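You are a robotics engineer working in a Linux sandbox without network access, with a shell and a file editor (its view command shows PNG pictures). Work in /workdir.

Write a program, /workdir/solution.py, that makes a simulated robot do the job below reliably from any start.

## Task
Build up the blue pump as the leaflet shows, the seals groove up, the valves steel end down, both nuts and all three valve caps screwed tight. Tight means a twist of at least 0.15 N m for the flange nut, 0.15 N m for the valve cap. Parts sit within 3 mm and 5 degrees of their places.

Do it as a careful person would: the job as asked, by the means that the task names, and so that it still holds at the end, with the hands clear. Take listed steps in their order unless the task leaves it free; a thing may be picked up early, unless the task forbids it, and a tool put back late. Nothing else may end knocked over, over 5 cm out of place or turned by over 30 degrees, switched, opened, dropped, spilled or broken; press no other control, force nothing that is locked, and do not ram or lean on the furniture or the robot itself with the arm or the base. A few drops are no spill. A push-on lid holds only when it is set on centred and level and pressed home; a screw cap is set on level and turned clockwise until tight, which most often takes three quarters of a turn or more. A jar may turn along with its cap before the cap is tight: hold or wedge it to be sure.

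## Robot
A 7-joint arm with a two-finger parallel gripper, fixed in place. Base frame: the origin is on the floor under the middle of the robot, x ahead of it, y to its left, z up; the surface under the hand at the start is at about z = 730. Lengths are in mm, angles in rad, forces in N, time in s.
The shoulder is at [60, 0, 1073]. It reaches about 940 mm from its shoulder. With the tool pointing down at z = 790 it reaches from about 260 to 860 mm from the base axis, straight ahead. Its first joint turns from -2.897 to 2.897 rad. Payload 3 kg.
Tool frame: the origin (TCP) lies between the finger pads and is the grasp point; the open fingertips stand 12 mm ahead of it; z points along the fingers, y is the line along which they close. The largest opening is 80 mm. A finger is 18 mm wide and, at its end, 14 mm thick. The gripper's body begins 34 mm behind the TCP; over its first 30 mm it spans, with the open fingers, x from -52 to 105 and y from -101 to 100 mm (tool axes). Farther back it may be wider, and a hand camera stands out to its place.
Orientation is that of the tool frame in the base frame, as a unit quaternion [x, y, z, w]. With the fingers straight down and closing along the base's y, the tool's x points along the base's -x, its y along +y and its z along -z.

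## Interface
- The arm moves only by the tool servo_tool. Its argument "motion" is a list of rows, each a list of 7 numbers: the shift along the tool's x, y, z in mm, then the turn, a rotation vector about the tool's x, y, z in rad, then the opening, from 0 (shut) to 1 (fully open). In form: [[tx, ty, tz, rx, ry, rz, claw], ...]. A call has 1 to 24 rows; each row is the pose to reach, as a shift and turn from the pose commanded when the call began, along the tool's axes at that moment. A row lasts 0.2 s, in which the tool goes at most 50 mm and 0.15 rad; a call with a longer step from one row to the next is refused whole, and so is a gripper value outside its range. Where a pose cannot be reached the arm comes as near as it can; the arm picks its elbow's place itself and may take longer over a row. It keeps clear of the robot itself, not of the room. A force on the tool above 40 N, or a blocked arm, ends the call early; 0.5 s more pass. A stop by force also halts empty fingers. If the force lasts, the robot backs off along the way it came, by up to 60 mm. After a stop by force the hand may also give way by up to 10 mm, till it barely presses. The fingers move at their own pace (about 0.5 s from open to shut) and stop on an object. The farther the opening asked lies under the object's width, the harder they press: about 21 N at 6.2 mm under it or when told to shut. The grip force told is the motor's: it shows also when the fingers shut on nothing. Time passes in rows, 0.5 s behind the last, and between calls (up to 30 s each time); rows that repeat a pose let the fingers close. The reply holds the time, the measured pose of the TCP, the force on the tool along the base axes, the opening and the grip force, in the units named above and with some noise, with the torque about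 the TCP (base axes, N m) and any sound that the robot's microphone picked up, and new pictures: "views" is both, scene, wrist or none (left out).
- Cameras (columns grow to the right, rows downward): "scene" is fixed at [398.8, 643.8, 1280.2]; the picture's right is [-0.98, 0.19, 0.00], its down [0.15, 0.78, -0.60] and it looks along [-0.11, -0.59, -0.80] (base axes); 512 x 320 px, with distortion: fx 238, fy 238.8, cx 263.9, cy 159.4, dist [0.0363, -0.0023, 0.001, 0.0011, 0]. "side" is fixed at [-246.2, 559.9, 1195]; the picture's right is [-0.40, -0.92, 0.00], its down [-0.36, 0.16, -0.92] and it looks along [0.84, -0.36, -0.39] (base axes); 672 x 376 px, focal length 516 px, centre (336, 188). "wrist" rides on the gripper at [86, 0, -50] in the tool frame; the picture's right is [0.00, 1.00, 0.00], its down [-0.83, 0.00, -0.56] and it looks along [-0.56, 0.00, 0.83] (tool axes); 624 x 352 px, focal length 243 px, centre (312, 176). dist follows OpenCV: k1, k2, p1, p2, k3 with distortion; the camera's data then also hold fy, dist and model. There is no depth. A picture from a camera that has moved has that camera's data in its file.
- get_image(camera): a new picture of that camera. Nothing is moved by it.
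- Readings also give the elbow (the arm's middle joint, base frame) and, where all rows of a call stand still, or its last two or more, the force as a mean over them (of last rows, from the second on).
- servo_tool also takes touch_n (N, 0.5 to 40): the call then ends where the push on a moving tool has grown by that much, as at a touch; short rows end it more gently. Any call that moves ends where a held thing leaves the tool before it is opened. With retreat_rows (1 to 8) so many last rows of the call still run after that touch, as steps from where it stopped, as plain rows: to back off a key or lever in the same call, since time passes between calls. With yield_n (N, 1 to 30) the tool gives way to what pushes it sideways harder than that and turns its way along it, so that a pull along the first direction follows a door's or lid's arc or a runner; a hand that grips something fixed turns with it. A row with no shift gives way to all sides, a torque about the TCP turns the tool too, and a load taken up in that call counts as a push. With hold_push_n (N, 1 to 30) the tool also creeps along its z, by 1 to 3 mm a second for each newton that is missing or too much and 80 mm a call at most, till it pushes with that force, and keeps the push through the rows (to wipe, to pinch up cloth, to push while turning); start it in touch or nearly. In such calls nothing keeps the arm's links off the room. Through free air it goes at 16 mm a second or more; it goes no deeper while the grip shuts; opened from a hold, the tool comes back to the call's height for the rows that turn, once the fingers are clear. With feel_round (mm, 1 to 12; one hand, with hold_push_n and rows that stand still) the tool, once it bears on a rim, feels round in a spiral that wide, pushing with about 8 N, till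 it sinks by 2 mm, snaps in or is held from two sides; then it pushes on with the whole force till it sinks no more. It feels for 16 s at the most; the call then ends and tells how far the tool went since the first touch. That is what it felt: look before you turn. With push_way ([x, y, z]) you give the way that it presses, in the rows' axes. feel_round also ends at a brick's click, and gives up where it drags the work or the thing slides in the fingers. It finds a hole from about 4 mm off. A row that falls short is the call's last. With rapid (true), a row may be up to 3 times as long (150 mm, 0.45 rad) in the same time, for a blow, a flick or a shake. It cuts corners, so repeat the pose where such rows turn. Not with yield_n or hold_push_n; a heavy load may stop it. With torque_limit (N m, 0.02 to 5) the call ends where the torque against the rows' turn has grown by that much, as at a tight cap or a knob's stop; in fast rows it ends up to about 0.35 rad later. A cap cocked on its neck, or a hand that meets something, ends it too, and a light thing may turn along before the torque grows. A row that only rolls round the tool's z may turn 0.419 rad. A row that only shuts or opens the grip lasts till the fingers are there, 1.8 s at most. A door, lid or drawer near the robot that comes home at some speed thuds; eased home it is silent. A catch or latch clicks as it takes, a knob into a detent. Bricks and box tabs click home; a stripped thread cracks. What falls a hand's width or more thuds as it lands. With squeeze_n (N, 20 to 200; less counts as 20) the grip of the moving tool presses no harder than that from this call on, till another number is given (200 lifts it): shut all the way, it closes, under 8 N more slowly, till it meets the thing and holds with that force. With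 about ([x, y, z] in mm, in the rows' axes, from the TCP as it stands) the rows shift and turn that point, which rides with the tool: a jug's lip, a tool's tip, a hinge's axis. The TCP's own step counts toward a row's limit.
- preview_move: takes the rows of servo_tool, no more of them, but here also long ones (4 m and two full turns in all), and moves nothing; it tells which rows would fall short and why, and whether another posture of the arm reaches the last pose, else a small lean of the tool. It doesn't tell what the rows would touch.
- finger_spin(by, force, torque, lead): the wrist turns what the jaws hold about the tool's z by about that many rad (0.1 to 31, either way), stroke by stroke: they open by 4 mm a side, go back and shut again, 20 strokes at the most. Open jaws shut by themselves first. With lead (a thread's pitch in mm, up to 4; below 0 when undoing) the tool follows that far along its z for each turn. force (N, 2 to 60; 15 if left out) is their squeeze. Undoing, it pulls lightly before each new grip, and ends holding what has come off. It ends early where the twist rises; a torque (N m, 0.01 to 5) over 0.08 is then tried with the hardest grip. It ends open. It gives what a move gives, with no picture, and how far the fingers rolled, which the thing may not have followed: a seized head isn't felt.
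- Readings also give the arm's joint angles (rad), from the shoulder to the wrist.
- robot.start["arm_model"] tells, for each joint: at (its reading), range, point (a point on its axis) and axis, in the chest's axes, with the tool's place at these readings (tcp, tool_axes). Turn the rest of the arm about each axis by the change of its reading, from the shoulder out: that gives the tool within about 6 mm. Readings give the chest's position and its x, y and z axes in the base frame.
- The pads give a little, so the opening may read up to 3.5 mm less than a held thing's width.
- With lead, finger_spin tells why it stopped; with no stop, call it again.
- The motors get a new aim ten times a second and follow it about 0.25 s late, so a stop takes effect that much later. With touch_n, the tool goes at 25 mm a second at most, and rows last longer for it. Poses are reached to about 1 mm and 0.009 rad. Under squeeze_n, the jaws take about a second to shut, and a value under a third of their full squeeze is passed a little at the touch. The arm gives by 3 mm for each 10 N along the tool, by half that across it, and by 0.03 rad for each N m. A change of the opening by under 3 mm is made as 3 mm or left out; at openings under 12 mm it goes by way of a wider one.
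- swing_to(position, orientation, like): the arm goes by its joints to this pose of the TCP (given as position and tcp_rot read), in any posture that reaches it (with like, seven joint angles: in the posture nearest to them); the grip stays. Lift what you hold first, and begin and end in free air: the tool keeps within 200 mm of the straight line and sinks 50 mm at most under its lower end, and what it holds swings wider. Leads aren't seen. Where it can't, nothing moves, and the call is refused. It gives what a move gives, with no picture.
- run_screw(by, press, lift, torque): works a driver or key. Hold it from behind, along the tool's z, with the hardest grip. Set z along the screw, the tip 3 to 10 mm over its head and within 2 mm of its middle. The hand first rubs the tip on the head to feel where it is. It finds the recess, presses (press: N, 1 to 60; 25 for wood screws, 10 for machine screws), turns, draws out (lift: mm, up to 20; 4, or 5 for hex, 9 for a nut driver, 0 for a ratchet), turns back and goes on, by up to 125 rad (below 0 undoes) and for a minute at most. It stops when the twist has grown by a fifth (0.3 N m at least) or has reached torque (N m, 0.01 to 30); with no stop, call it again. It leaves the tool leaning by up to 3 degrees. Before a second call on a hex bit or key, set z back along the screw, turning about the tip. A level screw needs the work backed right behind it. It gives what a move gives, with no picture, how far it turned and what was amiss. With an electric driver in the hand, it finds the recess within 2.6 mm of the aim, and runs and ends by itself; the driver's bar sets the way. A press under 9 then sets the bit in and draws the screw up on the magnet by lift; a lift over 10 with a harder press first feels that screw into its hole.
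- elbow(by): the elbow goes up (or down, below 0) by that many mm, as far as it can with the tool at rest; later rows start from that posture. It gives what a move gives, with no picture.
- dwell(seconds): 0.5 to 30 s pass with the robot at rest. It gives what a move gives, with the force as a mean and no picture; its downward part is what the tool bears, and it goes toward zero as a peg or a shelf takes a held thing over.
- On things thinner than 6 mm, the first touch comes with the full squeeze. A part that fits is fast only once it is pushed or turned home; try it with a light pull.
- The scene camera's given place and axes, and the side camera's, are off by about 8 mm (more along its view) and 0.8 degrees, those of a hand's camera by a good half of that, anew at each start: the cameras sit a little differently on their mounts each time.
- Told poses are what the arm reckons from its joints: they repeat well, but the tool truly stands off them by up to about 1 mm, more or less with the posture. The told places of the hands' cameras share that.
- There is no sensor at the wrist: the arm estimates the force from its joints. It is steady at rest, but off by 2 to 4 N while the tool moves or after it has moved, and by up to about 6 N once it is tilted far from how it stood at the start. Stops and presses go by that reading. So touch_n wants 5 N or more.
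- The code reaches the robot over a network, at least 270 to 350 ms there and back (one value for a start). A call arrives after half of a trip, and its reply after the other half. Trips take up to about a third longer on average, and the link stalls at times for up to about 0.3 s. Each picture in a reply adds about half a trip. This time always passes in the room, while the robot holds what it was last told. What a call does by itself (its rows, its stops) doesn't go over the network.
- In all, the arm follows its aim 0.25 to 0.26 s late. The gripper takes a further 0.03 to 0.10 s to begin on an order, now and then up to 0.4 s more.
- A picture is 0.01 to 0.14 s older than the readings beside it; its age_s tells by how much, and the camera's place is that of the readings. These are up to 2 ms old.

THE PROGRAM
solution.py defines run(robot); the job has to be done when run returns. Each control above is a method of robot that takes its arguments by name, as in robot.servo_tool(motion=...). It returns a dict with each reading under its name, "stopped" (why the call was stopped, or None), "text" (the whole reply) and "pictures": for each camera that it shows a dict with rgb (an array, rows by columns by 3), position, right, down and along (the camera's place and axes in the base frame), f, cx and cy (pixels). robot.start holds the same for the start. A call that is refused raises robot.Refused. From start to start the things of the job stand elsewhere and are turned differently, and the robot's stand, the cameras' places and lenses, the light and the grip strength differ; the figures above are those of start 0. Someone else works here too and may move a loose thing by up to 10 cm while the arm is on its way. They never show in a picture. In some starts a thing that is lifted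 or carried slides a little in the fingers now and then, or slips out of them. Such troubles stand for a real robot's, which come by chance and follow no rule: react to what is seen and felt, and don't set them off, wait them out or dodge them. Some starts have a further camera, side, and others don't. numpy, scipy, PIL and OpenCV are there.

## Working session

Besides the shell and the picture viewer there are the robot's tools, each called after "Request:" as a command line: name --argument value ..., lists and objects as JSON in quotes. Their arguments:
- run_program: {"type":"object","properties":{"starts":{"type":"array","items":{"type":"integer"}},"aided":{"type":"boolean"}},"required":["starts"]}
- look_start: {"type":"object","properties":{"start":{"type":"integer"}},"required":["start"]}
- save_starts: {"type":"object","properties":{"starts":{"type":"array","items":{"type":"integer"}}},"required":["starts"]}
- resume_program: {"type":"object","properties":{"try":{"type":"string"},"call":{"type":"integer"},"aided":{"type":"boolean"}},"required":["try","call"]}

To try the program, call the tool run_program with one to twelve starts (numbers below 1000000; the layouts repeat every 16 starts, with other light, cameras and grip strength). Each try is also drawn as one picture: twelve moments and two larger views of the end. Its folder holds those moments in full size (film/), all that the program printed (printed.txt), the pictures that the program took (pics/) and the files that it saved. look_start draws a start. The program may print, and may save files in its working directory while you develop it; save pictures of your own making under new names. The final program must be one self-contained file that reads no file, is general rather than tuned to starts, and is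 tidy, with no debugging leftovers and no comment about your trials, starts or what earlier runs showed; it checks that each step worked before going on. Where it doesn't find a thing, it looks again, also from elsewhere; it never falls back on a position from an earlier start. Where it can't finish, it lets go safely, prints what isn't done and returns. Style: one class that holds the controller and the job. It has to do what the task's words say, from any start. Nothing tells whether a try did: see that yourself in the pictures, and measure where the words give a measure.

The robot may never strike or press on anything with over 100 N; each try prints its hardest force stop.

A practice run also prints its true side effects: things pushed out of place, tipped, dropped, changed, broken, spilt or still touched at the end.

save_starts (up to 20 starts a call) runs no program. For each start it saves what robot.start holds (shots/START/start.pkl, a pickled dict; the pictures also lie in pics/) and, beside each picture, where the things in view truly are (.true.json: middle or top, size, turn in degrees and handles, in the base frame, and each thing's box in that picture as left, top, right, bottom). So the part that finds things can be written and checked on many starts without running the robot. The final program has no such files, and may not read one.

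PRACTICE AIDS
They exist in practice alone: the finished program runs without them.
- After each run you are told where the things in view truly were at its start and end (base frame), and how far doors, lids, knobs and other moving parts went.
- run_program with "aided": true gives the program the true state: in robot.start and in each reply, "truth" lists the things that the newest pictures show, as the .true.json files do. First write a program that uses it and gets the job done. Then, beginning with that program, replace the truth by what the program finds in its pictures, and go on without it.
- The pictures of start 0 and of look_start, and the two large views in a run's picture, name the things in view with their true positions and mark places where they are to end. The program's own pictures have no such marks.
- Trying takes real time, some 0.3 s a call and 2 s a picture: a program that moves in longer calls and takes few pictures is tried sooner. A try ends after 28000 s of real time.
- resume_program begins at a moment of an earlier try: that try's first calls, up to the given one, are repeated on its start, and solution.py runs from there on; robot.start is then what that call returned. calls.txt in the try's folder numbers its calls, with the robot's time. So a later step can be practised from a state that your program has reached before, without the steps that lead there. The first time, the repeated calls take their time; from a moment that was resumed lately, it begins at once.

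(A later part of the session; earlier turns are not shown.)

View /workdir/v/leafchk.png

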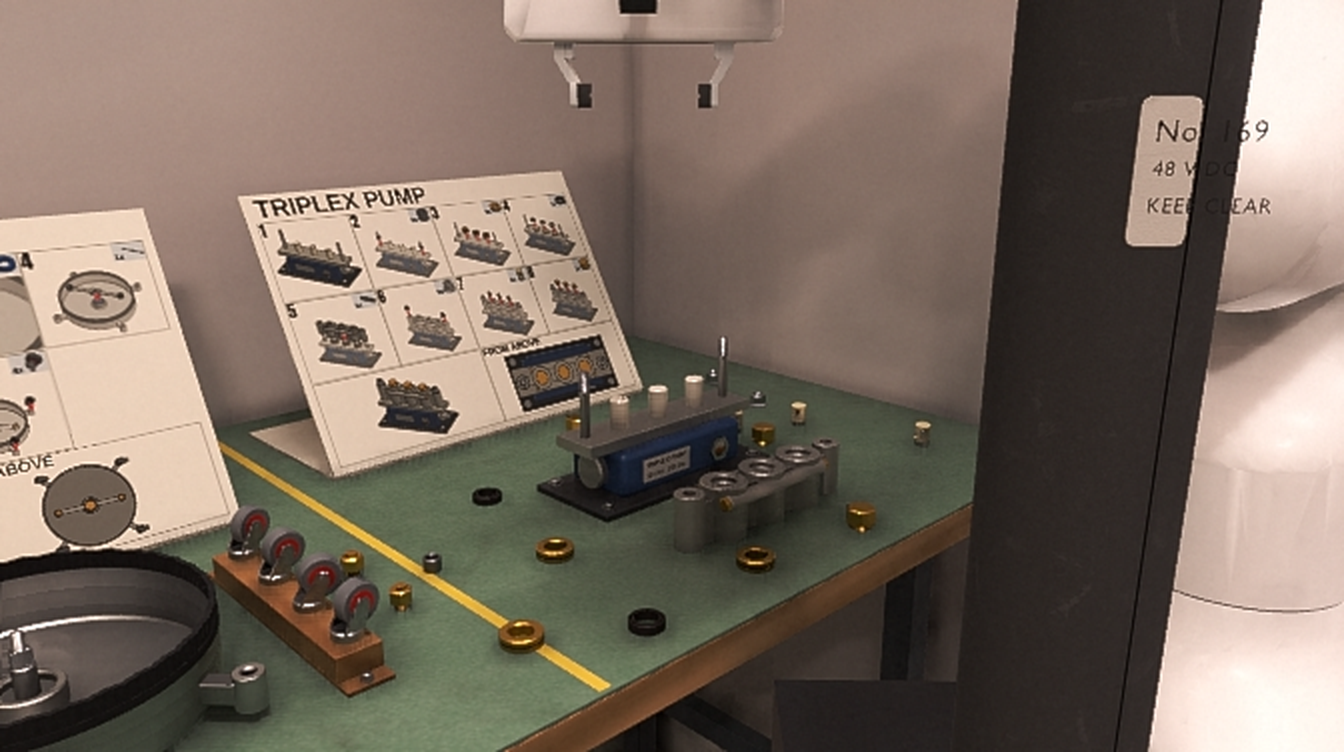

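Request:
run_program --starts '[128,129,130,131,132,133,134,135,136,137,138,139]'

```text
start 128: the program ran to its end; ended at 1872 s after 866 calls; force stops 0; side effects: none; picture: runs/060_start128/film.png
truly, at the start (base frame, mm): alloy pump head middle [457.0, 164.0, 755.0], turned -46.0 degrees; hollow dowel middle [700.0, 425.0, 736.0], turned 68.0 degrees; hollow dowel middle [496.0, 572.0, 736.0], turned 25.0 degrees; seal retainer middle [376.0, 527.0, 735.0], turned 139.0 degrees; cup seal middle [410.0, 332.0, 734.0], turned 84.0 degrees; cage valve middle [583.0, 69.0, 742.0], turned 85.0 degrees; seal retainer middle [649.0, 455.0, 735.0], turned -154.0 degrees; cup seal middle [449.0, 431.0, 734.0], turned -127.0 degrees; cage valve middle [576.0, 180.0, 742.0], turned -40.0 degrees; seal retainer middle [467.0, 278.0, 735.0], turned -30.0 degrees; cup seal middle [534.0, 522.0, 734.0], turned -101.0 degrees; cage valve middle [717.0, 342.0, 742.0], turned 15.0 degrees; flange nut middle [750.0, 303.0, 737.0], turned 44.0 degrees; flange nut middle [771.0, 248.0, 737.0], turned -51.0 degrees; valve cap middle [613.0, 14.0, 739.0], turned 90.0 degrees; valve cap middle [689.0, 112.0, 739.0], turned -22.0 degrees
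truly, at the end (base frame, mm): alloy pump head middle [577.0, 336.0, 818.0], turned -45.0 degrees; hollow dowel middle [511.0, 401.0, 800.0], turned 133.0 degrees; hollow dowel middle [642.0, 271.0, 800.0], turned 81.0 degrees; seal retainer middle [576.0, 336.0, 799.0], turned 154.0 degrees; cup seal middle [612.0, 301.0, 808.0], turned 160.0 degrees; cage valve middle [577.0, 336.0, 839.0], turned 155.0 degrees; seal retainer middle [541.0, 371.0, 799.0], turned -99.0 degrees; cup seal middle [541.0, 371.0, 808.0], turned -99.0 degrees; cage valve middle [612.0, 301.0, 839.0], turned 30.0 degrees; seal retainer middle [612.0, 301.0, 799.0], turned 40.0 degrees; cup seal middle [576.0, 336.0, 808.0], turned -17.0 degrees; cage valve middle [541.0, 372.0, 839.0], turned -33.0 degrees; flange nut middle [511.0, 401.0, 850.0], turned -3.0 degrees; flange nut middle [641.0, 271.0, 850.0], turned -60.0 degrees; valve cap middle [577.0, 336.0, 848.0], turned 135.0 degrees; valve cap middle [612.0, 301.0, 848.0], turned 76.0 degrees

start 129: the program ran to its end; ended at 2131 s after 1029 calls; force stops 0; side effects: none; picture: runs/060_start129/film.png
truly, at the start (base frame, mm): alloy pump head middle [484.0, -130.0, 755.0], turned 79.0 degrees; hollow dowel middle [572.0, 179.0, 736.0], turned 87.0 degrees; hollow dowel middle [471.0, 7.0, 736.0], turned -151.0 degrees; seal retainer middle [492.0, 94.0, 735.0], turned -165.0 degrees; cup seal middle [397.0, -13.0, 734.0], turned -1.0 degrees; cage valve middle [637.0, -318.0, 742.0], turned -132.0 degrees; seal retainer middle [400.0, 221.0, 735.0], turned -44.0 degrees; cup seal middle [713.0, 252.0, 734.0], turned 155.0 degrees; cage valve middle [662.0, -228.0, 742.0], turned -175.0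 degrees; seal retainer middle [685.0, 79.0, 735.0], turned 40.0 degrees; cup seal middle [618.0, 194.0, 734.0], turned 13.0 degrees; cage valve middle [706.0, -166.0, 742.0], turned -68.0 degrees; flange nut middle [775.0, -242.0, 737.0], turned -50.0 degrees; flange nut middle [705.0, -10.0, 737.0], turned -148.0 degrees; valve cap middle [489.0, -274.0, 739.0], turned 167.0 degrees; valve cap middle [609.0, -255.0, 739.0], turned -133.0 degrees
truly, at the end (base frame, mm): alloy pump head middle [596.0, -70.0, 818.0], turned 90.0 degrees; hollow dowel middle [595.0, -162.0, 800.0], turned 135.0 degrees; hollow dowel middle [595.0, 22.0, 800.0], turned 171.0 degrees; seal retainer middle [595.0, -20.0, 799.0], turned -165.0 degrees; cup seal middle [595.0, -70.0, 808.0], turned 83.0 degrees; cage valve middle [596.0, -120.0, 839.0], turned -76.0 degrees; seal retainer middle [595.0, -120.0, 799.0], turned -34.0 degrees; cup seal middle [595.0, -20.0, 808.0], turned 85.0 degrees; cage valve middle [596.0, -70.0, 839.0], turned -80.0 degrees; seal retainer middle [595.0, -70.0, 799.0], turned 53.0 degrees; cup seal middle [595.0, -120.0, 808.0], turned 33.0 degrees; cage valve middle [596.0, -20.0, 839.0], turned -2.0 degrees; flange nut middle [595.0, -162.0, 850.0], turned 16.0 degrees; flange nut middle [595.0, 22.0, 850.0], turned -105.0 degrees; valve cap middle [596.0, -120.0, 848.0], turned -91.0 degrees; valve cap middle [596.0, -70.0, 848.0], turned -149.0 degrees

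start 130: the program ran to its end; ended at 2179 s after 1044 calls; force stops 0; side effects: none; picture: runs/060_start130/film.png
truly, at the start (base frame, mm): alloy pump head middle [336.0, -422.0, 755.0], turned 62.0 degrees; hollow dowel middle [620.0, -505.0, 736.0], turned 34.0 degrees; hollow dowel middle [441.0, -273.0, 736.0], turned -43.0 degrees; seal retainer middle [444.0, -600.0, 735.0], turned -122.0 degrees; cup seal middle [475.0, -147.0, 734.0], turned 62.0 degrees; cage valve middle [239.0, -390.0, 742.0], turned -163.0 degrees; seal retainer middle [723.0, -527.0, 735.0], turned -122.0 degrees; cup seal middle [559.0, -478.0, 734.0], turned 42.0 degrees; cage valve middle [233.0, -631.0, 742.0], turned -140.0 degrees; seal retainer middle [496.0, -523.0, 735.0], turned 70.0 degrees; cup seal middle [582.0, -412.0, 734.0], turned -46.0 degrees; cage valve middle [326.0, -689.0, 742.0], turned -80.0 degrees; flange nut middle [517.0, -592.0, 737.0], turned -62.0 degrees; flange nut middle [142.0, -692.0, 737.0], turned 78.0 degrees; valve cap middle [305.0, -328.0, 739.0], turned 5.0 degrees; valve cap middle [235.0, -717.0, 739.0], turned 170.0 degrees
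truly, at the end (base frame, mm): alloy pump head middle [406.0, -506.0, 818.0], turned 45.0 degrees; hollow dowel middle [471.0, -441.0, 800.0], turned 120.0 degrees; hollow dowel middle [341.0, -571.0, 800.0], turned -7.0 degrees; cup seal middle [371.0, -541.0, 808.0], turned 83.0 degrees; cage valve middle [371.0, -541.0, 839.0], turned -98.0 degrees; seal retainer middle [406.0, -506.0, 799.0], turned 112.0 degrees; cup seal middle [442.0, -471.0, 808.0], turned 135.0 degrees; cage valve middle [406.0, -506.0, 839.0], turned -72.0 degrees; seal retainer middle [442.0, -471.0, 799.0], turned -23.0 degrees; cup seal middle [406.0, -506.0, 808.0], turned -49.0 degrees; flange nut middle [472.0, -441.0, 850.0], turned 27.0 degrees; flange nut middle [341.0, -571.0, 850.0], turned -109.0 degrees; valve cap middle [371.0, -542.0, 848.0], turned 46.0 degrees; valve cap middle [406.0, -506.0, 848.0], turned -14.0 degrees; valve cap middle [442.0, -471.0, 848.0], turned -75.0 degrees; leaflet middle [538.0, -768.0, 863.0], turned -131.0 degrees

start 131: the program ran to its end; ended at 1896 s after 855 calls; force stops 0; side effects: none; picture: runs/060_start131/film.png
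truly, at the start (base frame, mm): alloy pump head middle [390.0, 189.0, 755.0], turned 149.0 degrees; hollow dowel middle [621.0, 352.0, 736.0], turned -18.0 degrees; hollow dowel middle [565.0, 392.0, 736.0], turned -132.0 degrees; seal retainer middle [292.0, 361.0, 735.0], turned 112.0 degrees; cup seal middle [218.0, 385.0, 734.0], turned -40.0 degrees; cage valve middle [579.0, 123.0, 742.0], turned -60.0 degrees; seal retainer middle [534.0, 460.0, 735.0], turned 120.0 degrees; cup seal middle [388.0, 434.0, 734.0], turned 52.0 degrees; cage valve middle [560.0, 166.0, 742.0], turned -34.0 degrees; seal retainer middle [421.0, 498.0, 735.0], turned -174.0 degrees; cup seal middle [432.0, 617.0, 734.0], turned 57.0 degrees; cage valve middle [671.0, 277.0, 742.0], turned -24.0 degrees; flange nut middle [762.0, 246.0, 737.0], turned 129.0 degrees; flange nut middle [606.0, 435.0, 737.0], turned -133.0 degrees; valve cap middle [479.0, 65.0, 739.0], turned -70.0 degrees; valve cap middle [499.0, 217.0, 739.0], turned -134.0 degrees
truly, at the end (base frame, mm): alloy pump head middle [506.0, 336.0, 818.0], turned 135.0 degrees; hollow dowel middle [571.0, 271.0, 800.0], turned -83.0 degrees; seal retainer middle [541.0, 300.0, 799.0], turned 152.0 degrees; cup seal middle [541.0, 300.0, 808.0], turned -22.0 degrees; cage valve middle [507.0, 336.0, 839.0], turned 13.0 degrees; seal retainer middle [470.0, 371.0, 799.0], turned 42.0 degrees; cup seal middle [471.0, 371.0, 808.0], turned 80.0 degrees; cage valve middle [541.0, 301.0, 839.0], turned 21.0 degrees; seal retainer middle [506.0, 336.0, 799.0], turned -109.0 degrees; cup seal middle [506.0, 336.0, 808.0], turned 104.0 degrees; cage valve middle [471.0, 371.0, 839.0], turned 66.0 degrees; flange nut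 middle [571.0, 271.0, 850.0], turned 179.0 degrees; flange nut middle [441.0, 401.0, 850.0], turned 1.0 degrees; valve cap middle [542.0, 301.0, 848.0], turned 16.0 degrees; valve cap middle [506.0, 336.0, 848.0], turned -45.0 degrees; valve cap middle [471.0, 371.0, 848.0], turned 75.0 degrees

start 132: the program ran to its end; ended at 1847 s after 785 calls; force stops 0; side effects: none; picture: runs/060_start132/film.png
truly, at the start (base frame, mm): alloy pump head middle [396.0, 318.0, 755.0], turned 122.0 degrees; hollow dowel middle [252.0, 416.0, 736.0], turned 127.0 degrees; hollow dowel middle [330.0, 658.0, 736.0], turned 168.0 degrees; seal retainer middle [179.0, 390.0, 735.0], turned -42.0 degrees; cup seal middle [326.0, 243.0, 734.0], turned 125.0 degrees; cage valve middle [487.0, 69.0, 742.0], turned -158.0 degrees; seal retainer middle [480.0, 544.0, 735.0], turned 160.0 degrees; cup seal middle [512.0, 480.0, 734.0], turned -98.0 degrees; cage valve middle [442.0, 143.0, 742.0], turned -130.0 degrees; seal retainer middle [333.0, 521.0, 735.0], turned 14.0 degrees; cup seal middle [388.0, 601.0, 734.0], turned -88.0 degrees; cage valve middle [633.0, 290.0, 742.0], turned -38.0 degrees; flange nut middle [769.0, 303.0, 737.0], turned -59.0 degrees; flange nut middle [705.0, 285.0, 737.0], turned 131.0 degrees; valve cap middle [386.0, 194.0, 739.0], turned -123.0 degrees; valve cap middle [558.0, 53.0, 739.0], turned 10.0 degrees
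truly, at the end (base frame, mm): alloy pump head middle [471.0, 371.0, 818.0], turned 135.0 degrees; hollow dowel middle [536.0, 306.0, 800.0], turned 147.0 degrees; hollow dowel middle [405.0, 436.0, 800.0], turned 176.0 degrees; seal retainer middle [506.0, 336.0, 799.0], turned -27.0 degrees; cup seal middle [470.0, 371.0, 808.0], turned -163.0 degrees; cage valve middle [506.0, 336.0, 839.0], turned -79.0 degrees; seal retainer middle [435.0, 406.0, 799.0], turned -94.0 degrees; cup seal middle [435.0, 406.0, 808.0], turned 164.0 degrees; cage valve middle [470.0, 371.0, 839.0], turned -61.0 degrees; seal retainer middle [470.0, 371.0, 799.0], turned 53.0 degrees; cup seal middle [506.0, 336.0, 808.0], turned -52.0 degrees; cage valve middle [435.0, 407.0, 839.0], turned 61.0 degrees; flange nut middle [405.0, 436.0, 850.0], turned 60.0 degrees; flange nut middle [535.0, 306.0, 850.0], turned -179.0 degrees; valve cap middle [506.0, 336.0, 848.0], turned -45.0 degrees; valve cap middle [471.0, 371.0, 848.0], turned -164.0 degrees

start 133: the program ran to its end; ended at 2115 s after 983 calls; force stops 0; side effects: none; picture: runs/060_start133/film.png
truly, at the start (base frame, mm): alloy pump head middle [490.0, -95.0, 755.0], turned -75.0 degrees; hollow dowel middle [468.0, 138.0, 736.0], turned -140.0 degrees; hollow dowel middle [404.0, -21.0, 736.0], turned -105.0 degrees; seal retainer middle [702.0, -211.0, 735.0], turned 141.0 degrees; cup seal middle [417.0, 94.0, 734.0], turned 138.0 degrees; cage valve middle [516.0, -381.0, 742.0], turned -74.0 degrees; seal retainer middle [397.0, 34.0, 735.0], turned -119.0 degrees; cup seal middle [678.0, -88.0, 734.0], turned 15.0 degrees; cage valve middle [582.0, -378.0, 742.0], turned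 -93.0 degrees; seal retainer middle [557.0, 105.0, 735.0], turned -111.0 degrees; cup seal middle [649.0, -7.0, 734.0], turned -89.0 degrees; cage valve middle [533.0, -344.0, 742.0], turned 151.0 degrees; flange nut middle [682.0, -286.0, 737.0], turned -27.0 degrees; flange nut middle [697.0, -382.0, 737.0], turned 79.0 degrees; valve cap middle [416.0, -366.0, 739.0], turned 51.0 degrees; valve cap middle [639.0, -386.0, 739.0], turned -73.0 degrees
truly, at the end (base frame, mm): alloy pump head middle [596.0, -170.0, 818.0], turned -90.0 degrees; hollow dowel middle [595.0, -262.0, 800.0], turned -154.0 degrees; hollow dowel middle [595.0, -78.0, 800.0], turned -112.0 degrees; seal retainer middle [595.0, -170.0, 799.0], turned 71.0 degrees; cup seal middle [595.0, -220.0, 808.0], turned 174.0 degrees; cage valve middle [596.0, -170.0, 839.0], turned -23.0 degrees; seal retainer middle [595.0, -120.0, 799.0], turned -118.0 degrees; cup seal middle [595.0, -120.0, 808.0], turned -152.0 degrees; cage valve middle [596.0, -220.0, 839.0], turned -44.0 degrees; seal retainer middle [595.0, -220.0, 799.0], turned -96.0 degrees; cup seal middle [595.0, -170.0, 808.0], turned -89.0 degrees; cage valve middle [596.0, -120.0, 839.0], turned -128.0 degrees; flange nut middle [595.0, -78.0, 850.0], turned -108.0 degrees; flange nut middle [595.0, -262.0, 850.0], turned 135.0 degrees; valve cap middle [595.0, -220.0, 848.0], turned 151.0 degrees; valve cap middle [596.0, -170.0, 848.0], turned -30.0 degrees

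start 134: the program ran to its end; ended at 2075 s after 907 calls; force stops 0; side effects: none; picture: runs/060_start134/film.png
truly, at the start (base frame, mm): alloy pump head middle [430.0, -301.0, 755.0], turned -137.0 degrees; hollow dowel middle [672.0, -352.0, 736.0], turned 158.0 degrees; hollow dowel middle [611.0, -365.0, 736.0], turned 168.0 degrees; seal retainer middle [380.0, -243.0, 735.0], turned 56.0 degrees; cup seal middle [579.0, -279.0, 734.0], turned 130.0 degrees; cage valve middle [288.0, -395.0, 742.0], turned -103.0 degrees; seal retainer middle [169.0, -440.0, 735.0], turned 126.0 degrees; cup seal middle [593.0, -513.0, 734.0], turned -82.0 degrees; cage valve middle [297.0, -628.0, 742.0], turned -118.0 degrees; seal retainer middle [532.0, -559.0, 735.0], turned -113.0 degrees; cup seal middle [720.0, -455.0, 734.0], turned 108.0 degrees; cage valve middle [432.0, -646.0, 742.0], turned -75.0 degrees; flange nut middle [235.0, -601.0, 737.0], turned -84.0 degrees; flange nut middle [332.0, -692.0, 737.0], turned 110.0 degrees; valve cap middle [295.0, -477.0, 739.0], turned -98.0 degrees; valve cap middle [195.0, -553.0, 739.0], turned -134.0 degrees
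truly, at the end (base frame, mm): alloy pump head middle [442.0, -470.0, 818.0], turned -135.0 degrees; hollow dowel middle [377.0, -535.0, 800.0], turned -126.0 degrees; hollow dowel middle [507.0, -405.0, 800.0], turned -132.0 degrees; seal retainer middle [442.0, -471.0, 799.0], turned 141.0 degrees; cup seal middle [407.0, -506.0, 808.0], turned 159.0 degrees; cage valve middle [442.0, -470.0, 839.0], turned -43.0 degrees; seal retainer middle [406.0, -505.0, 799.0], turned -159.0 degrees; cup seal middle [442.0, -470.0, 808.0], turned 40.0 degrees; cage valve middle [477.0, -435.0, 839.0], turned -71.0 degrees; seal retainer middle [477.0, -435.0, 799.0], turned -42.0 degrees; cup seal middle [477.0, -435.0, 808.0], turned -158.0 degrees; cage valve middle [407.0, -506.0, 839.0], turned -15.0 degrees; flange nut middle [377.0, -535.0, 850.0], turned -25.0 degrees; flange nut middle [507.0, -405.0, 850.0], turned 86.0 degrees; valve cap middle [442.0, -470.0, 848.0], turned -14.0 degrees; valve cap middle [407.0, -506.0, 848.0], turned -76.0 degrees

start 135: the program ran to its end; ended at 1855 s after 819 calls; force stops 1, the hardest at 40 N; side effects: none; picture: runs/060_start135/film.png
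truly, at the start (base frame, mm): alloy pump head middle [366.0, -81.0, 755.0], turned -101.0 degrees; hollow dowel middle [657.0, -182.0, 736.0], turned -29.0 degrees; hollow dowel middle [479.0, 179.0, 736.0], turned 80.0 degrees; seal retainer middle [368.0, 172.0, 735.0], turned -3.0 degrees; cup seal middle [429.0, 161.0, 734.0], turned -139.0 degrees; cage valve middle [339.0, -262.0, 742.0], turned 15.0 degrees; seal retainer middle [312.0, 165.0, 735.0], turned 145.0 degrees; cup seal middle [594.0, -133.0, 734.0], turned -108.0 degrees; cage valve middle [490.0, -262.0, 742.0], turned 50.0 degrees; seal retainer middle [505.0, 103.0, 735.0], turned 130.0 degrees; cup seal middle [597.0, 229.0, 734.0], turned 106.0 degrees; cage valve middle [579.0, -84.0, 742.0], turned 38.0 degrees; flange nut middle [539.0, -340.0, 737.0], turned 16.0 degrees; flange nut middle [651.0, -126.0, 737.0], turned -61.0 degrees; valve cap middle [284.0, -113.0, 739.0], turned -77.0 degrees; valve cap middle [391.0, -308.0, 739.0], turned -57.0 degrees
truly, at the end (base frame, mm): alloy pump head middle [495.0, -70.0, 818.0], turned -90.0 degrees; hollow dowel middle [495.0, 22.0, 800.0], turned 46.0 degrees; hollow dowel middle [495.0, -162.0, 800.0], turned 115.0 degrees; seal retainer middle [495.0, -120.0, 799.0], turned 52.0 degrees; cup seal middle [495.0, -120.0, 808.0], turned -120.0 degrees; cage valve middle [495.0, -120.0, 839.0], turned 105.0 degrees; seal retainer middle [495.0, -70.0, 799.0], turned 155.0 degrees; cup seal middle [495.0, -20.0, 808.0], turned -171.0 degrees; cage valve middle [495.0, -70.0, 839.0], turned 95.0 degrees; seal retainer middle [495.0, -20.0, 799.0], turned -74.0 degrees; cup seal middle [495.0, -70.0, 808.0], turned 121.0 degrees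; cage valve middle [495.0, -20.0, 839.0], turned -22.0 degrees; flange nut middle [495.0, 22.0, 850.0], turned -165.0 degrees; flange nut middle [495.0, -162.0, 850.0], turned 15.0 degrees; valve cap middle [495.0, -20.0, 848.0], turned 30.0 degrees; valve cap middle [495.0, -120.0, 848.0], turned 29.0 degrees

start 136: the program ran to its end; ended at 2076 s after 955 calls; force stops 0; side effects: none; picture: runs/060_start136/film.png
truly, at the start (base frame, mm): alloy pump head middle [316.0, 345.0, 755.0], turned -66.0 degrees; hollow dowel middle [473.0, 531.0, 736.0], turned 74.0 degrees; hollow dowel middle [379.0, 600.0, 736.0], turned -83.0 degrees; seal retainer middle [296.0, 558.0, 735.0], turned 2.0 degrees; cup seal middle [280.0, 242.0, 734.0], turned 20.0 degrees; cage valve middle [456.0, 194.0, 742.0], turned -56.0 degrees; seal retainer middle [177.0, 463.0, 735.0], turned -155.0 degrees; cup seal middle [541.0, 493.0, 734.0], turned -45.0 degrees; cage valve middle [411.0, 253.0, 742.0], turned -133.0 degrees; seal retainer middle [108.0, 493.0, 735.0], turned -161.0 degrees; cup seal middle [413.0, 540.0, 734.0], turned 3.0 degrees; cage valve middle [580.0, 371.0, 742.0], turned 137.0 degrees; flange nut middle [579.0, 441.0, 737.0], turned -172.0 degrees; flange nut middle [548.0, 263.0, 737.0], turned -146.0 degrees; valve cap middle [419.0, 162.0, 739.0], turned -64.0 degrees; valve cap middle [457.0, 286.0, 739.0], turned -104.0 degrees
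truly, at the end (base frame, mm): alloy pump head middle [436.0, 406.0, 818.0], turned -45.0 degrees; hollow dowel middle [370.0, 471.0, 800.0], turned 139.0 degrees; hollow dowel middle [500.0, 341.0, 800.0], turned -10.0 degrees; seal retainer middle [400.0, 442.0, 799.0], turned 42.0 degrees; cup seal middle [470.0, 371.0, 808.0], turned 103.0 degrees; cage valve middle [471.0, 371.0, 839.0], turned 9.0 degrees; seal retainer middle [435.0, 407.0, 799.0], turned -140.0 degrees; cup seal middle [435.0, 407.0, 808.0], turned 51.0 degrees; cage valve middle [436.0, 406.0, 839.0], turned -73.0 degrees; seal retainer middle [470.0, 371.0, 799.0], turned -156.0 degrees; cup seal middle [400.0, 442.0, 808.0], turned 98.0 degrees; flange nut middle [370.0, 472.0, 850.0], turned -121.0 degrees; flange nut middle [500.0, 342.0, 850.0], turned -121.0 degrees; valve cap middle [471.0, 371.0, 848.0], turned 14.0 degrees; valve cap middle [400.0, 442.0, 848.0], turned 16.0 degrees; valve cap middle [436.0, 406.0, 848.0], turned -164.0 degrees

start 137: the program ran to its end; ended at 1963 s after 877 calls; force stops 0; side effects: none; picture: runs/060_start137/film.png
truly, at the start (base frame, mm): alloy pump head middle [304.0, 409.0, 755.0], turned -175.0 degrees; hollow dowel middle [84.0, 612.0, 736.0], turned -134.0 degrees; hollow dowel middle [80.0, 512.0, 736.0], turned -94.0 degrees; seal retainer middle [161.0, 442.0, 735.0], turned 177.0 degrees; cup seal middle [128.0, 366.0, 734.0], turned 111.0 degrees; cage valve middle [521.0, 495.0, 742.0], turned 13.0 degrees; seal retainer middle [282.0, 477.0, 735.0], turned -177.0 degrees; cup seal middle [121.0, 543.0, 734.0], turned -2.0 degrees; cage valve middle [507.0, 440.0, 742.0], turned 64.0 degrees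; seal retainer middle [359.0, 655.0, 735.0], turned -93.0 degrees; cup seal middle [224.0, 685.0, 734.0], turned -109.0 degrees; cage valve middle [415.0, 643.0, 742.0], turned -107.0 degrees; flange nut middle [464.0, 628.0, 737.0], turned 132.0 degrees; flange nut middle [304.0, 657.0, 737.0], turned 123.0 degrees; valve cap middle [582.0, 451.0, 739.0], turned -62.0 degrees; valve cap middle [426.0, 472.0, 739.0], turned 18.0 degrees
truly, at the end (base frame, mm): alloy pump head middle [321.0, 545.0, 818.0], turned -180.0 degrees; hollow dowel middle [412.0, 545.0, 800.0], turned -87.0 degrees; hollow dowel middle [229.0, 545.0, 800.0], turned -45.0 degrees; seal retainer middle [370.0, 545.0, 799.0], turned 178.0 degrees; cup seal middle [370.0, 545.0, 808.0], turned 167.0 degrees; cage valve middle [320.0, 545.0, 839.0], turned 88.0 degrees; seal retainer middle [270.0, 545.0, 799.0], turned -158.0 degrees; cup seal middle [320.0, 545.0, 808.0], turned 44.0 degrees; cage valve middle [370.0, 545.0, 839.0], turned 152.0 degrees; seal retainer middle [320.0, 545.0, 799.0], turned -148.0 degrees; cup seal middle [270.0, 545.0, 808.0], turned -60.0 degrees; flange nut middle [412.0, 545.0, 850.0], turned -80.0 degrees; flange nut middle [228.0, 545.0, 850.0], turned 45.0 degrees; valve cap middle [321.0, 545.0, 848.0], turned 120.0 degrees; valve cap middle [271.0, 545.0, 848.0], turned 120.0 degrees; valve cap middle [371.0, 545.0, 848.0], turned -120.0 degrees

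start 138: the program ran to its end; ended at 2144 s after 966 calls; force stops 0; side effects: none; picture: runs/060_start138/film.png
truly, at the start (base frame, mm): alloy pump head middle [446.0, -134.0, 755.0], turned -95.0 degrees; hollow dowel middle [455.0, 92.0, 736.0], turned 12.0 degrees; hollow dowel middle [373.0, -116.0, 736.0], turned -102.0 degrees; seal retainer middle [374.0, -203.0, 735.0], turned -5.0 degrees; cup seal middle [376.0, -9.0, 734.0], turned 70.0 degrees; cage valve middle [434.0, -311.0, 742.0], turned -93.0 degrees; seal retainer middle [627.0, -256.0, 735.0], turned 148.0 degrees; cup seal middle [665.0, -74.0, 734.0], turned 161.0 degrees; cage valve middle [508.0, -319.0, 742.0], turned -30.0 degrees; seal retainer middle [661.0, -135.0, 735.0], turned -41.0 degrees; cup seal middle [654.0, -18.0, 734.0], turned -177.0 degrees; cage valve middle [650.0, -308.0, 742.0], turned -75.0 degrees; flange nut middle [654.0, -197.0, 737.0], turned -175.0 degrees; flange nut middle [745.0, -459.0, 737.0], turned -17.0 degrees; valve cap middle [354.0, -397.0, 739.0], turned -8.0 degrees; valve cap middle [415.0, -425.0, 739.0], turned -95.0 degrees
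truly, at the end (base frame, mm): alloy pump head middle [545.0, -170.0, 818.0], turned -90.0 degrees; hollow dowel middle [545.0, -262.0, 800.0], turned 48.0 degrees; hollow dowel middle [545.0, -78.0, 800.0], turned -11.0 degrees; seal retainer middle [545.0, -220.0, 799.0], turned 84.0 degrees; cup seal middle [545.0, -170.0, 808.0], turned 159.0 degrees; cage valve middle [545.0, -220.0, 839.0], turned -7.0 degrees; seal retainer middle [545.0, -120.0, 799.0], turned 109.0 degrees; cup seal middle [545.0, -120.0, 808.0], turned -170.0 degrees; cage valve middle [545.0, -120.0, 839.0], turned -33.0 degrees; seal retainer middle [545.0, -170.0, 799.0], turned -90.0 degrees; cup seal middle [545.0, -220.0, 808.0], turned -150.0 degrees; cage valve middle [545.0, -170.0, 839.0], turned -5.0 degrees; flange nut middle [545.0, -262.0, 850.0], turned 76.0 degrees; flange nut middle [545.0, -78.0, 850.0], turned 135.0 degrees; valve cap middle [545.0, -220.0, 848.0], turned 90.0 degrees; valve cap middle [545.0, -120.0, 848.0], turned 31.0 degrees

start 139: the program ran to its end; ended at 1064 s after 661 calls; force stops 0; side effects: none; picture: runs/060_start139/film.png
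truly, at the start (base frame, mm): alloy pump head middle [335.0, 267.0, 755.0], turned 159.0 degrees; hollow dowel middle [322.0, 625.0, 736.0], turned -156.0 degrees; hollow dowel middle [535.0, 475.0, 736.0], turned -163.0 degrees; seal retainer middle [193.0, 491.0, 735.0], turned -11.0 degrees; cup seal middle [187.0, 374.0, 734.0], turned 149.0 degrees; cage valve middle [518.0, 182.0, 742.0], turned -27.0 degrees; seal retainer middle [499.0, 548.0, 735.0], turned -31.0 degrees; cup seal middle [360.0, 519.0, 734.0], turned -79.0 degrees; cage valve middle [482.0, 204.0, 742.0], turned -36.0 degrees; seal retainer middle [285.0, 467.0, 735.0], turned -2.0 degrees; cup seal middle [584.0, 406.0, 734.0], turned -133.0 degrees; cage valve middle [705.0, 367.0, 742.0], turned -95.0 degrees; flange nut middle [736.0, 246.0, 737.0], turned 140.0 degrees; flange nut middle [646.0, 422.0, 737.0], turned 94.0 degrees; valve cap middle [629.0, 76.0, 739.0], turned -75.0 degrees; valve cap middle [562.0, 148.0, 739.0], turned 169.0 degrees
truly, at the end (base frame, mm): alloy pump head middle [400.0, 321.0, 755.0], turned 147.0 degrees; hollow dowel middle [535.0, 306.0, 800.0], turned -136.0 degrees; hollow dowel middle [405.0, 436.0, 800.0], turned 132.0 degrees; seal retainer middle [506.0, 336.0, 799.0], turned 7.0 degrees; cup seal middle [506.0, 336.0, 808.0], turned 167.0 degrees; cage valve middle [518.0, 182.0, 742.0], turned -27.0 degrees; seal retainer middle [435.0, 407.0, 799.0], turned 34.0 degrees; cup seal middle [470.0, 371.0, 808.0], turned -98.0 degrees; cage valve middle [482.0, 204.0, 742.0], turned -36.0 degrees; seal retainer middle [470.0, 372.0, 799.0], turned 19.0 degrees; cup seal middle [435.0, 407.0, 808.0], turned 160.0 degrees; cage valve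 middle [705.0, 367.0, 742.0], turned -95.0 degrees; flange nut middle [736.0, 246.0, 737.0], turned 140.0 degrees; flange nut middle [646.0, 422.0, 737.0], turned 94.0 degrees; valve cap middle [629.0, 76.0, 739.0], turned -75.0 degrees; valve cap middle [562.0, 148.0, 739.0], turned 169.0 degrees
Stopped, since no head could be picked up. Not fitted: 1 x head, 2 x nut, 3 x valve, 3 x cap.
```

```bash
cd /workdir && n=$(grep -n "^pick.* head" runs/060_start139/out.txt | sed -n 1p | cut -d: -f1); sed -n "$n,\$p" runs/060_start139/out.txt | grep -v -e '^head merits' -e '^   lower' | cut -c1-170 | head -50;  for r in runs/060_*; do echo "== $r $(grep -c RIM $r/out.txt)"; grep -E "FAILED|MISSED|REFUSED" $r/out.txt | cut -c1-110; grep '!!' $r/out.txt | grep -v ' 2[2-6]\.[0-9] stopped.*left the tool' | cut -c1-120; done
```

```text
pick 338 head [334.94 267.43] yaw 2.77 [0 0 0] 12
   travel [-0.44 -0.43  0.9 ]  [ 0.    0.15  0.69  2.76 -0.34  0.3  -1.76]
  refind head [-0.37 -0.01] str 1 share 0.82 None est [334.56 267.42]
  down [-0.66 -0.12 -0.2 ] 
  shut [-0.56 -0.42  0.  ] 47.2 38.8 
  inhand shut w 47.2 f 38.8
   carry 352 2 [837 862 887 912 912 923 923]
  !! 353 [437.2, 347.6, 918.6] 0.0 stopped in row 5: the held thing left the tool; the commanded pose is 
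  !! sound 353 heard: thud
   travel [ 0.08 -0.61  0.2 ]  [ 0.    0.29  0.74  2.2  -0.29  0.74 -1.41]
  inhand hover w 0.0 f 30.5
  press None
FAILED head 0.0 364
   travel [-0.28  0.35  0.2 ]  [ 0.16  0.1   0.57  2.37 -0.08  0.7   0.01]
head [399.66 321.35 730.     0.     0.     0.99] [0.89, 0.89, 0.26, 0.27, 0.25, 0.23, 0.26, 0.24, 0.33, 0.33]
things cap(629,77) cap(562,148) val(481,205) val(517,182) cap(774,298) nut(736,246) nut(645,423) val(704,368) hea(400,321) str(254,608)1.5 str(201,555)1.5 unk(109,543)1.4
   travel [ 0.92 -0.15  1.1 ]  [ 0.15  0.1   0.57  2.37 -0.08  0.7   0.  ]
head [399.8  321.23 730.     0.     0.     0.99] [0.88, 0.88, 0.25, 0.25, 0.25, 0.28, 0.26, 0.22, 0.39, 0.32]
things cap(629,77) cap(562,148) val(481,205) val(517,182) cap(774,298) nut(736,246) nut(645,423) val(704,368) hea(400,321) str(201,555)1.5 str(254,608)1.5 unk(490,264)1.4
   travel [ 0.52  1.65 -0.6 ]  [ 0.12  0.1   0.61  2.37 -0.11  0.69  0.04]
head [399.69 321.2  730.     0.     0.     0.99] [0.9, 0.9, 0.23, 0.25, 0.23, 0.25, 0.25, 0.24, 0.42, 0.33]
things cap(629,77) cap(562,148) val(481,205) val(517,182) cap(774,298) nut(736,246) nut(645,423) val(704,368) hea(400,321) str(201,555)1.5 str(254,608)1.5 unk(492,267)1.4
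   travel [-0.48  0.45  0.1 ]  [ 0.1   0.1   0.63  2.37 -0.09  0.69  0.02]
head [399.7  321.36 730.     0.     0.     0.99] [0.89, 0.89, 0.26, 0.26, 0.26, 0.23, 0.24, 0.22, 0.34, 0.33]
things cap(629,77) cap(562,148) val(481,205) val(517,182) cap(774,298) nut(736,246) nut(645,423) val(704,368) hea(400,321) str(201,555)1.5 str(254,608)1.5 unk(491,266)1.4
   travel [ 0.02 -0.45 -0.9 ]  [ 0.07  0.1   0.66  2.37 -0.11  0.69  0.03]
head [399.77 321.22 730.     0.     0.     0.99] [0.88, 0.88, 0.24, 0.25, 0.25, 0.26, 0.25, 0.2, 0.34, 0.33]
things cap(629,77) cap(562,148) val(481,205) val(517,182) cap(774,298) nut(736,246) nut(645,423) val(704,368) hea(400,321) str(202,556)1.5 str(254,608)1.5 unk(490,264)1.4
   travel [ 1.22 -2.35  0.6 ]  [ 0.04  0.1   0.68  2.38 -0.09  0.69  0.  ]
head [399.74 321.26 730.     0.     0.     0.99] [0.87, 0.87, 0.23, 0.27, 0.24, 0.24, 0.24, 0.26, 0.39, 0.36]
things cap(629,77) cap(562,148) val(481,205) val(517,182) cap(774,298) nut(736,246) nut(645,423) val(704,368) hea(400,321) str(202,556)1.5 str(254,608)1.5 unk(491,266)1.4
   travel [ 0.02 -0.65  0.  ]  [ 0.03  0.1   0.7   2.38 -0.11  0.69  0.02]
head [399.77 321.34 730.     0.     0.     0.99] [0.89, 0.89, 0.28, 0.23, 0.24, 0.25, 0.22, 0.22, 0.41, 0.0]
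things cap(629,77) cap(562,148) val(481,205) val(517,182) cap(774,298) nut(736,246) nut(645,423) val(704,368) hea(400,321) str(254,608)1.5 str(202,556)1.5 unk(495,267)1.4
   travel [ 0.22  1.05 -0.9 ]  [ 0.    0.11  0.73  2.37 -0.13  0.69  0.04]
head [399.78 321.24 730.     0.     0.     0.99] [0.88, 0.88, 0.27, 0.24, 0.24, 0.27, 0.24, 0.2, 0.37, 0.32]
things cap(629,77) cap(562,148) val(481,205) val(517,182) cap(774,298) nut(736,246) nut(645,423) val(704,368) hea(400,321) str(202,556)1.5 str(254,608)1.5 unk(490,264)1.4
   travel [-0.38  0.75 -0.6 ]  [-0.02  0.11  0.74  2.37 -0.12  0.69  0.04]
head [399.81 321.28 730.     0.     0.     0.99] [0.87, 0.87, 0.23, 0.27, 0.25, 0.24, 0.24, 0.26, 0.41, 0.33]
things cap(629,77) cap(562,148) val(481,205) val(517,182) cap(774,298) nut(736,246) nut(645,423) val(704,368) hea(400,321) str(201,555)1.5 str(254,608)1.5 unk(491,266)1.4
   travel [ 0.32  0.55 -0.8 ]  [-0.05  0.12  0.78  2.37 -0.14  0.69  0.05]
head [399.71 321.23 730.     0.     0.     0.99] [0.88, 0.88, 0.26, 0.25, 0.27, 0.27, 0.22, 0.24, 0.41, 0.0]
things cap(629,77) cap(562,148) val(481,205) val(517,182) cap(774,298) nut(736,246) nut(645,423) val(704,368) hea(400,321) str(254,608)1.5 str(202,556)1.5 unk(491,266)1.4
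   travel [-0.58 -0.55 -1.1 ]  [-0.09  0.12  0.82  2.38 -0.14  0.69  0.05]
head [399.87 321.26 730.     0.     0.     0.99] [0.88, 0.88, 0.26, 0.26, 0.28, 0.27, 0.26, 0.21, 0.4, 0.33]
things cap(629,77) cap(562,148) val(481,205) val(517,182) cap(774,298) nut(736,246) nut(645,423) val(704,368) hea(400,321) str(202,556)1.5 str(254,608)1.5 unk(491,266)1.4
wall 923.53 cpu 31.8
== runs/060_start128 5
== runs/060_start129 17
FAILED nut -92.0 474
== runs/060_start130 0
FAILED retainer 0.0 189
  !! 174 [310.9, -484.2, 838.3] 0.0 stopped in row 6: the held thing left the tool; the commanded pose is 
== runs/060_start131 3
== runs/060_start132 0
== runs/060_start133 2
FAILED retainer 0.0 223
  !! 205 [496.4, -69.0, 837.2] 0.0 stopped in row 6: the held thing left the tool; the commanded pose is 
== runs/060_start134 0
== runs/060_start135 0
  !! 278 [495.3, -19.1, 823.0] 20.9 stopped in row 3: the force on the tool passed its limit at 40 N (the 
== runs/060_start136 0
FAILED cap -50.0 684
  !! 675 [677.5, 309.0, 811.3] 0.0 stopped in row 2: the held thing left the tool; the commanded pose is 
== runs/060_start137 0
== runs/060_start138 0
  !! 511 [743.8, -458.4, 765.4] 0.0 stopped in row 3: the held thing left the tool; the commanded pose is 
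== runs/060_start139 0
FAILED head 0.0 364
  !! 119 [193.3, 491.1, 766.8] 0.0 stopped in row 1: the held thing left the tool; the commanded pose is 
  !! 353 [437.2, 347.6, 918.6] 0.0 stopped in row 5: the held thing left the tool; the commanded pose is 
  !! sound 353 heard: thud
```

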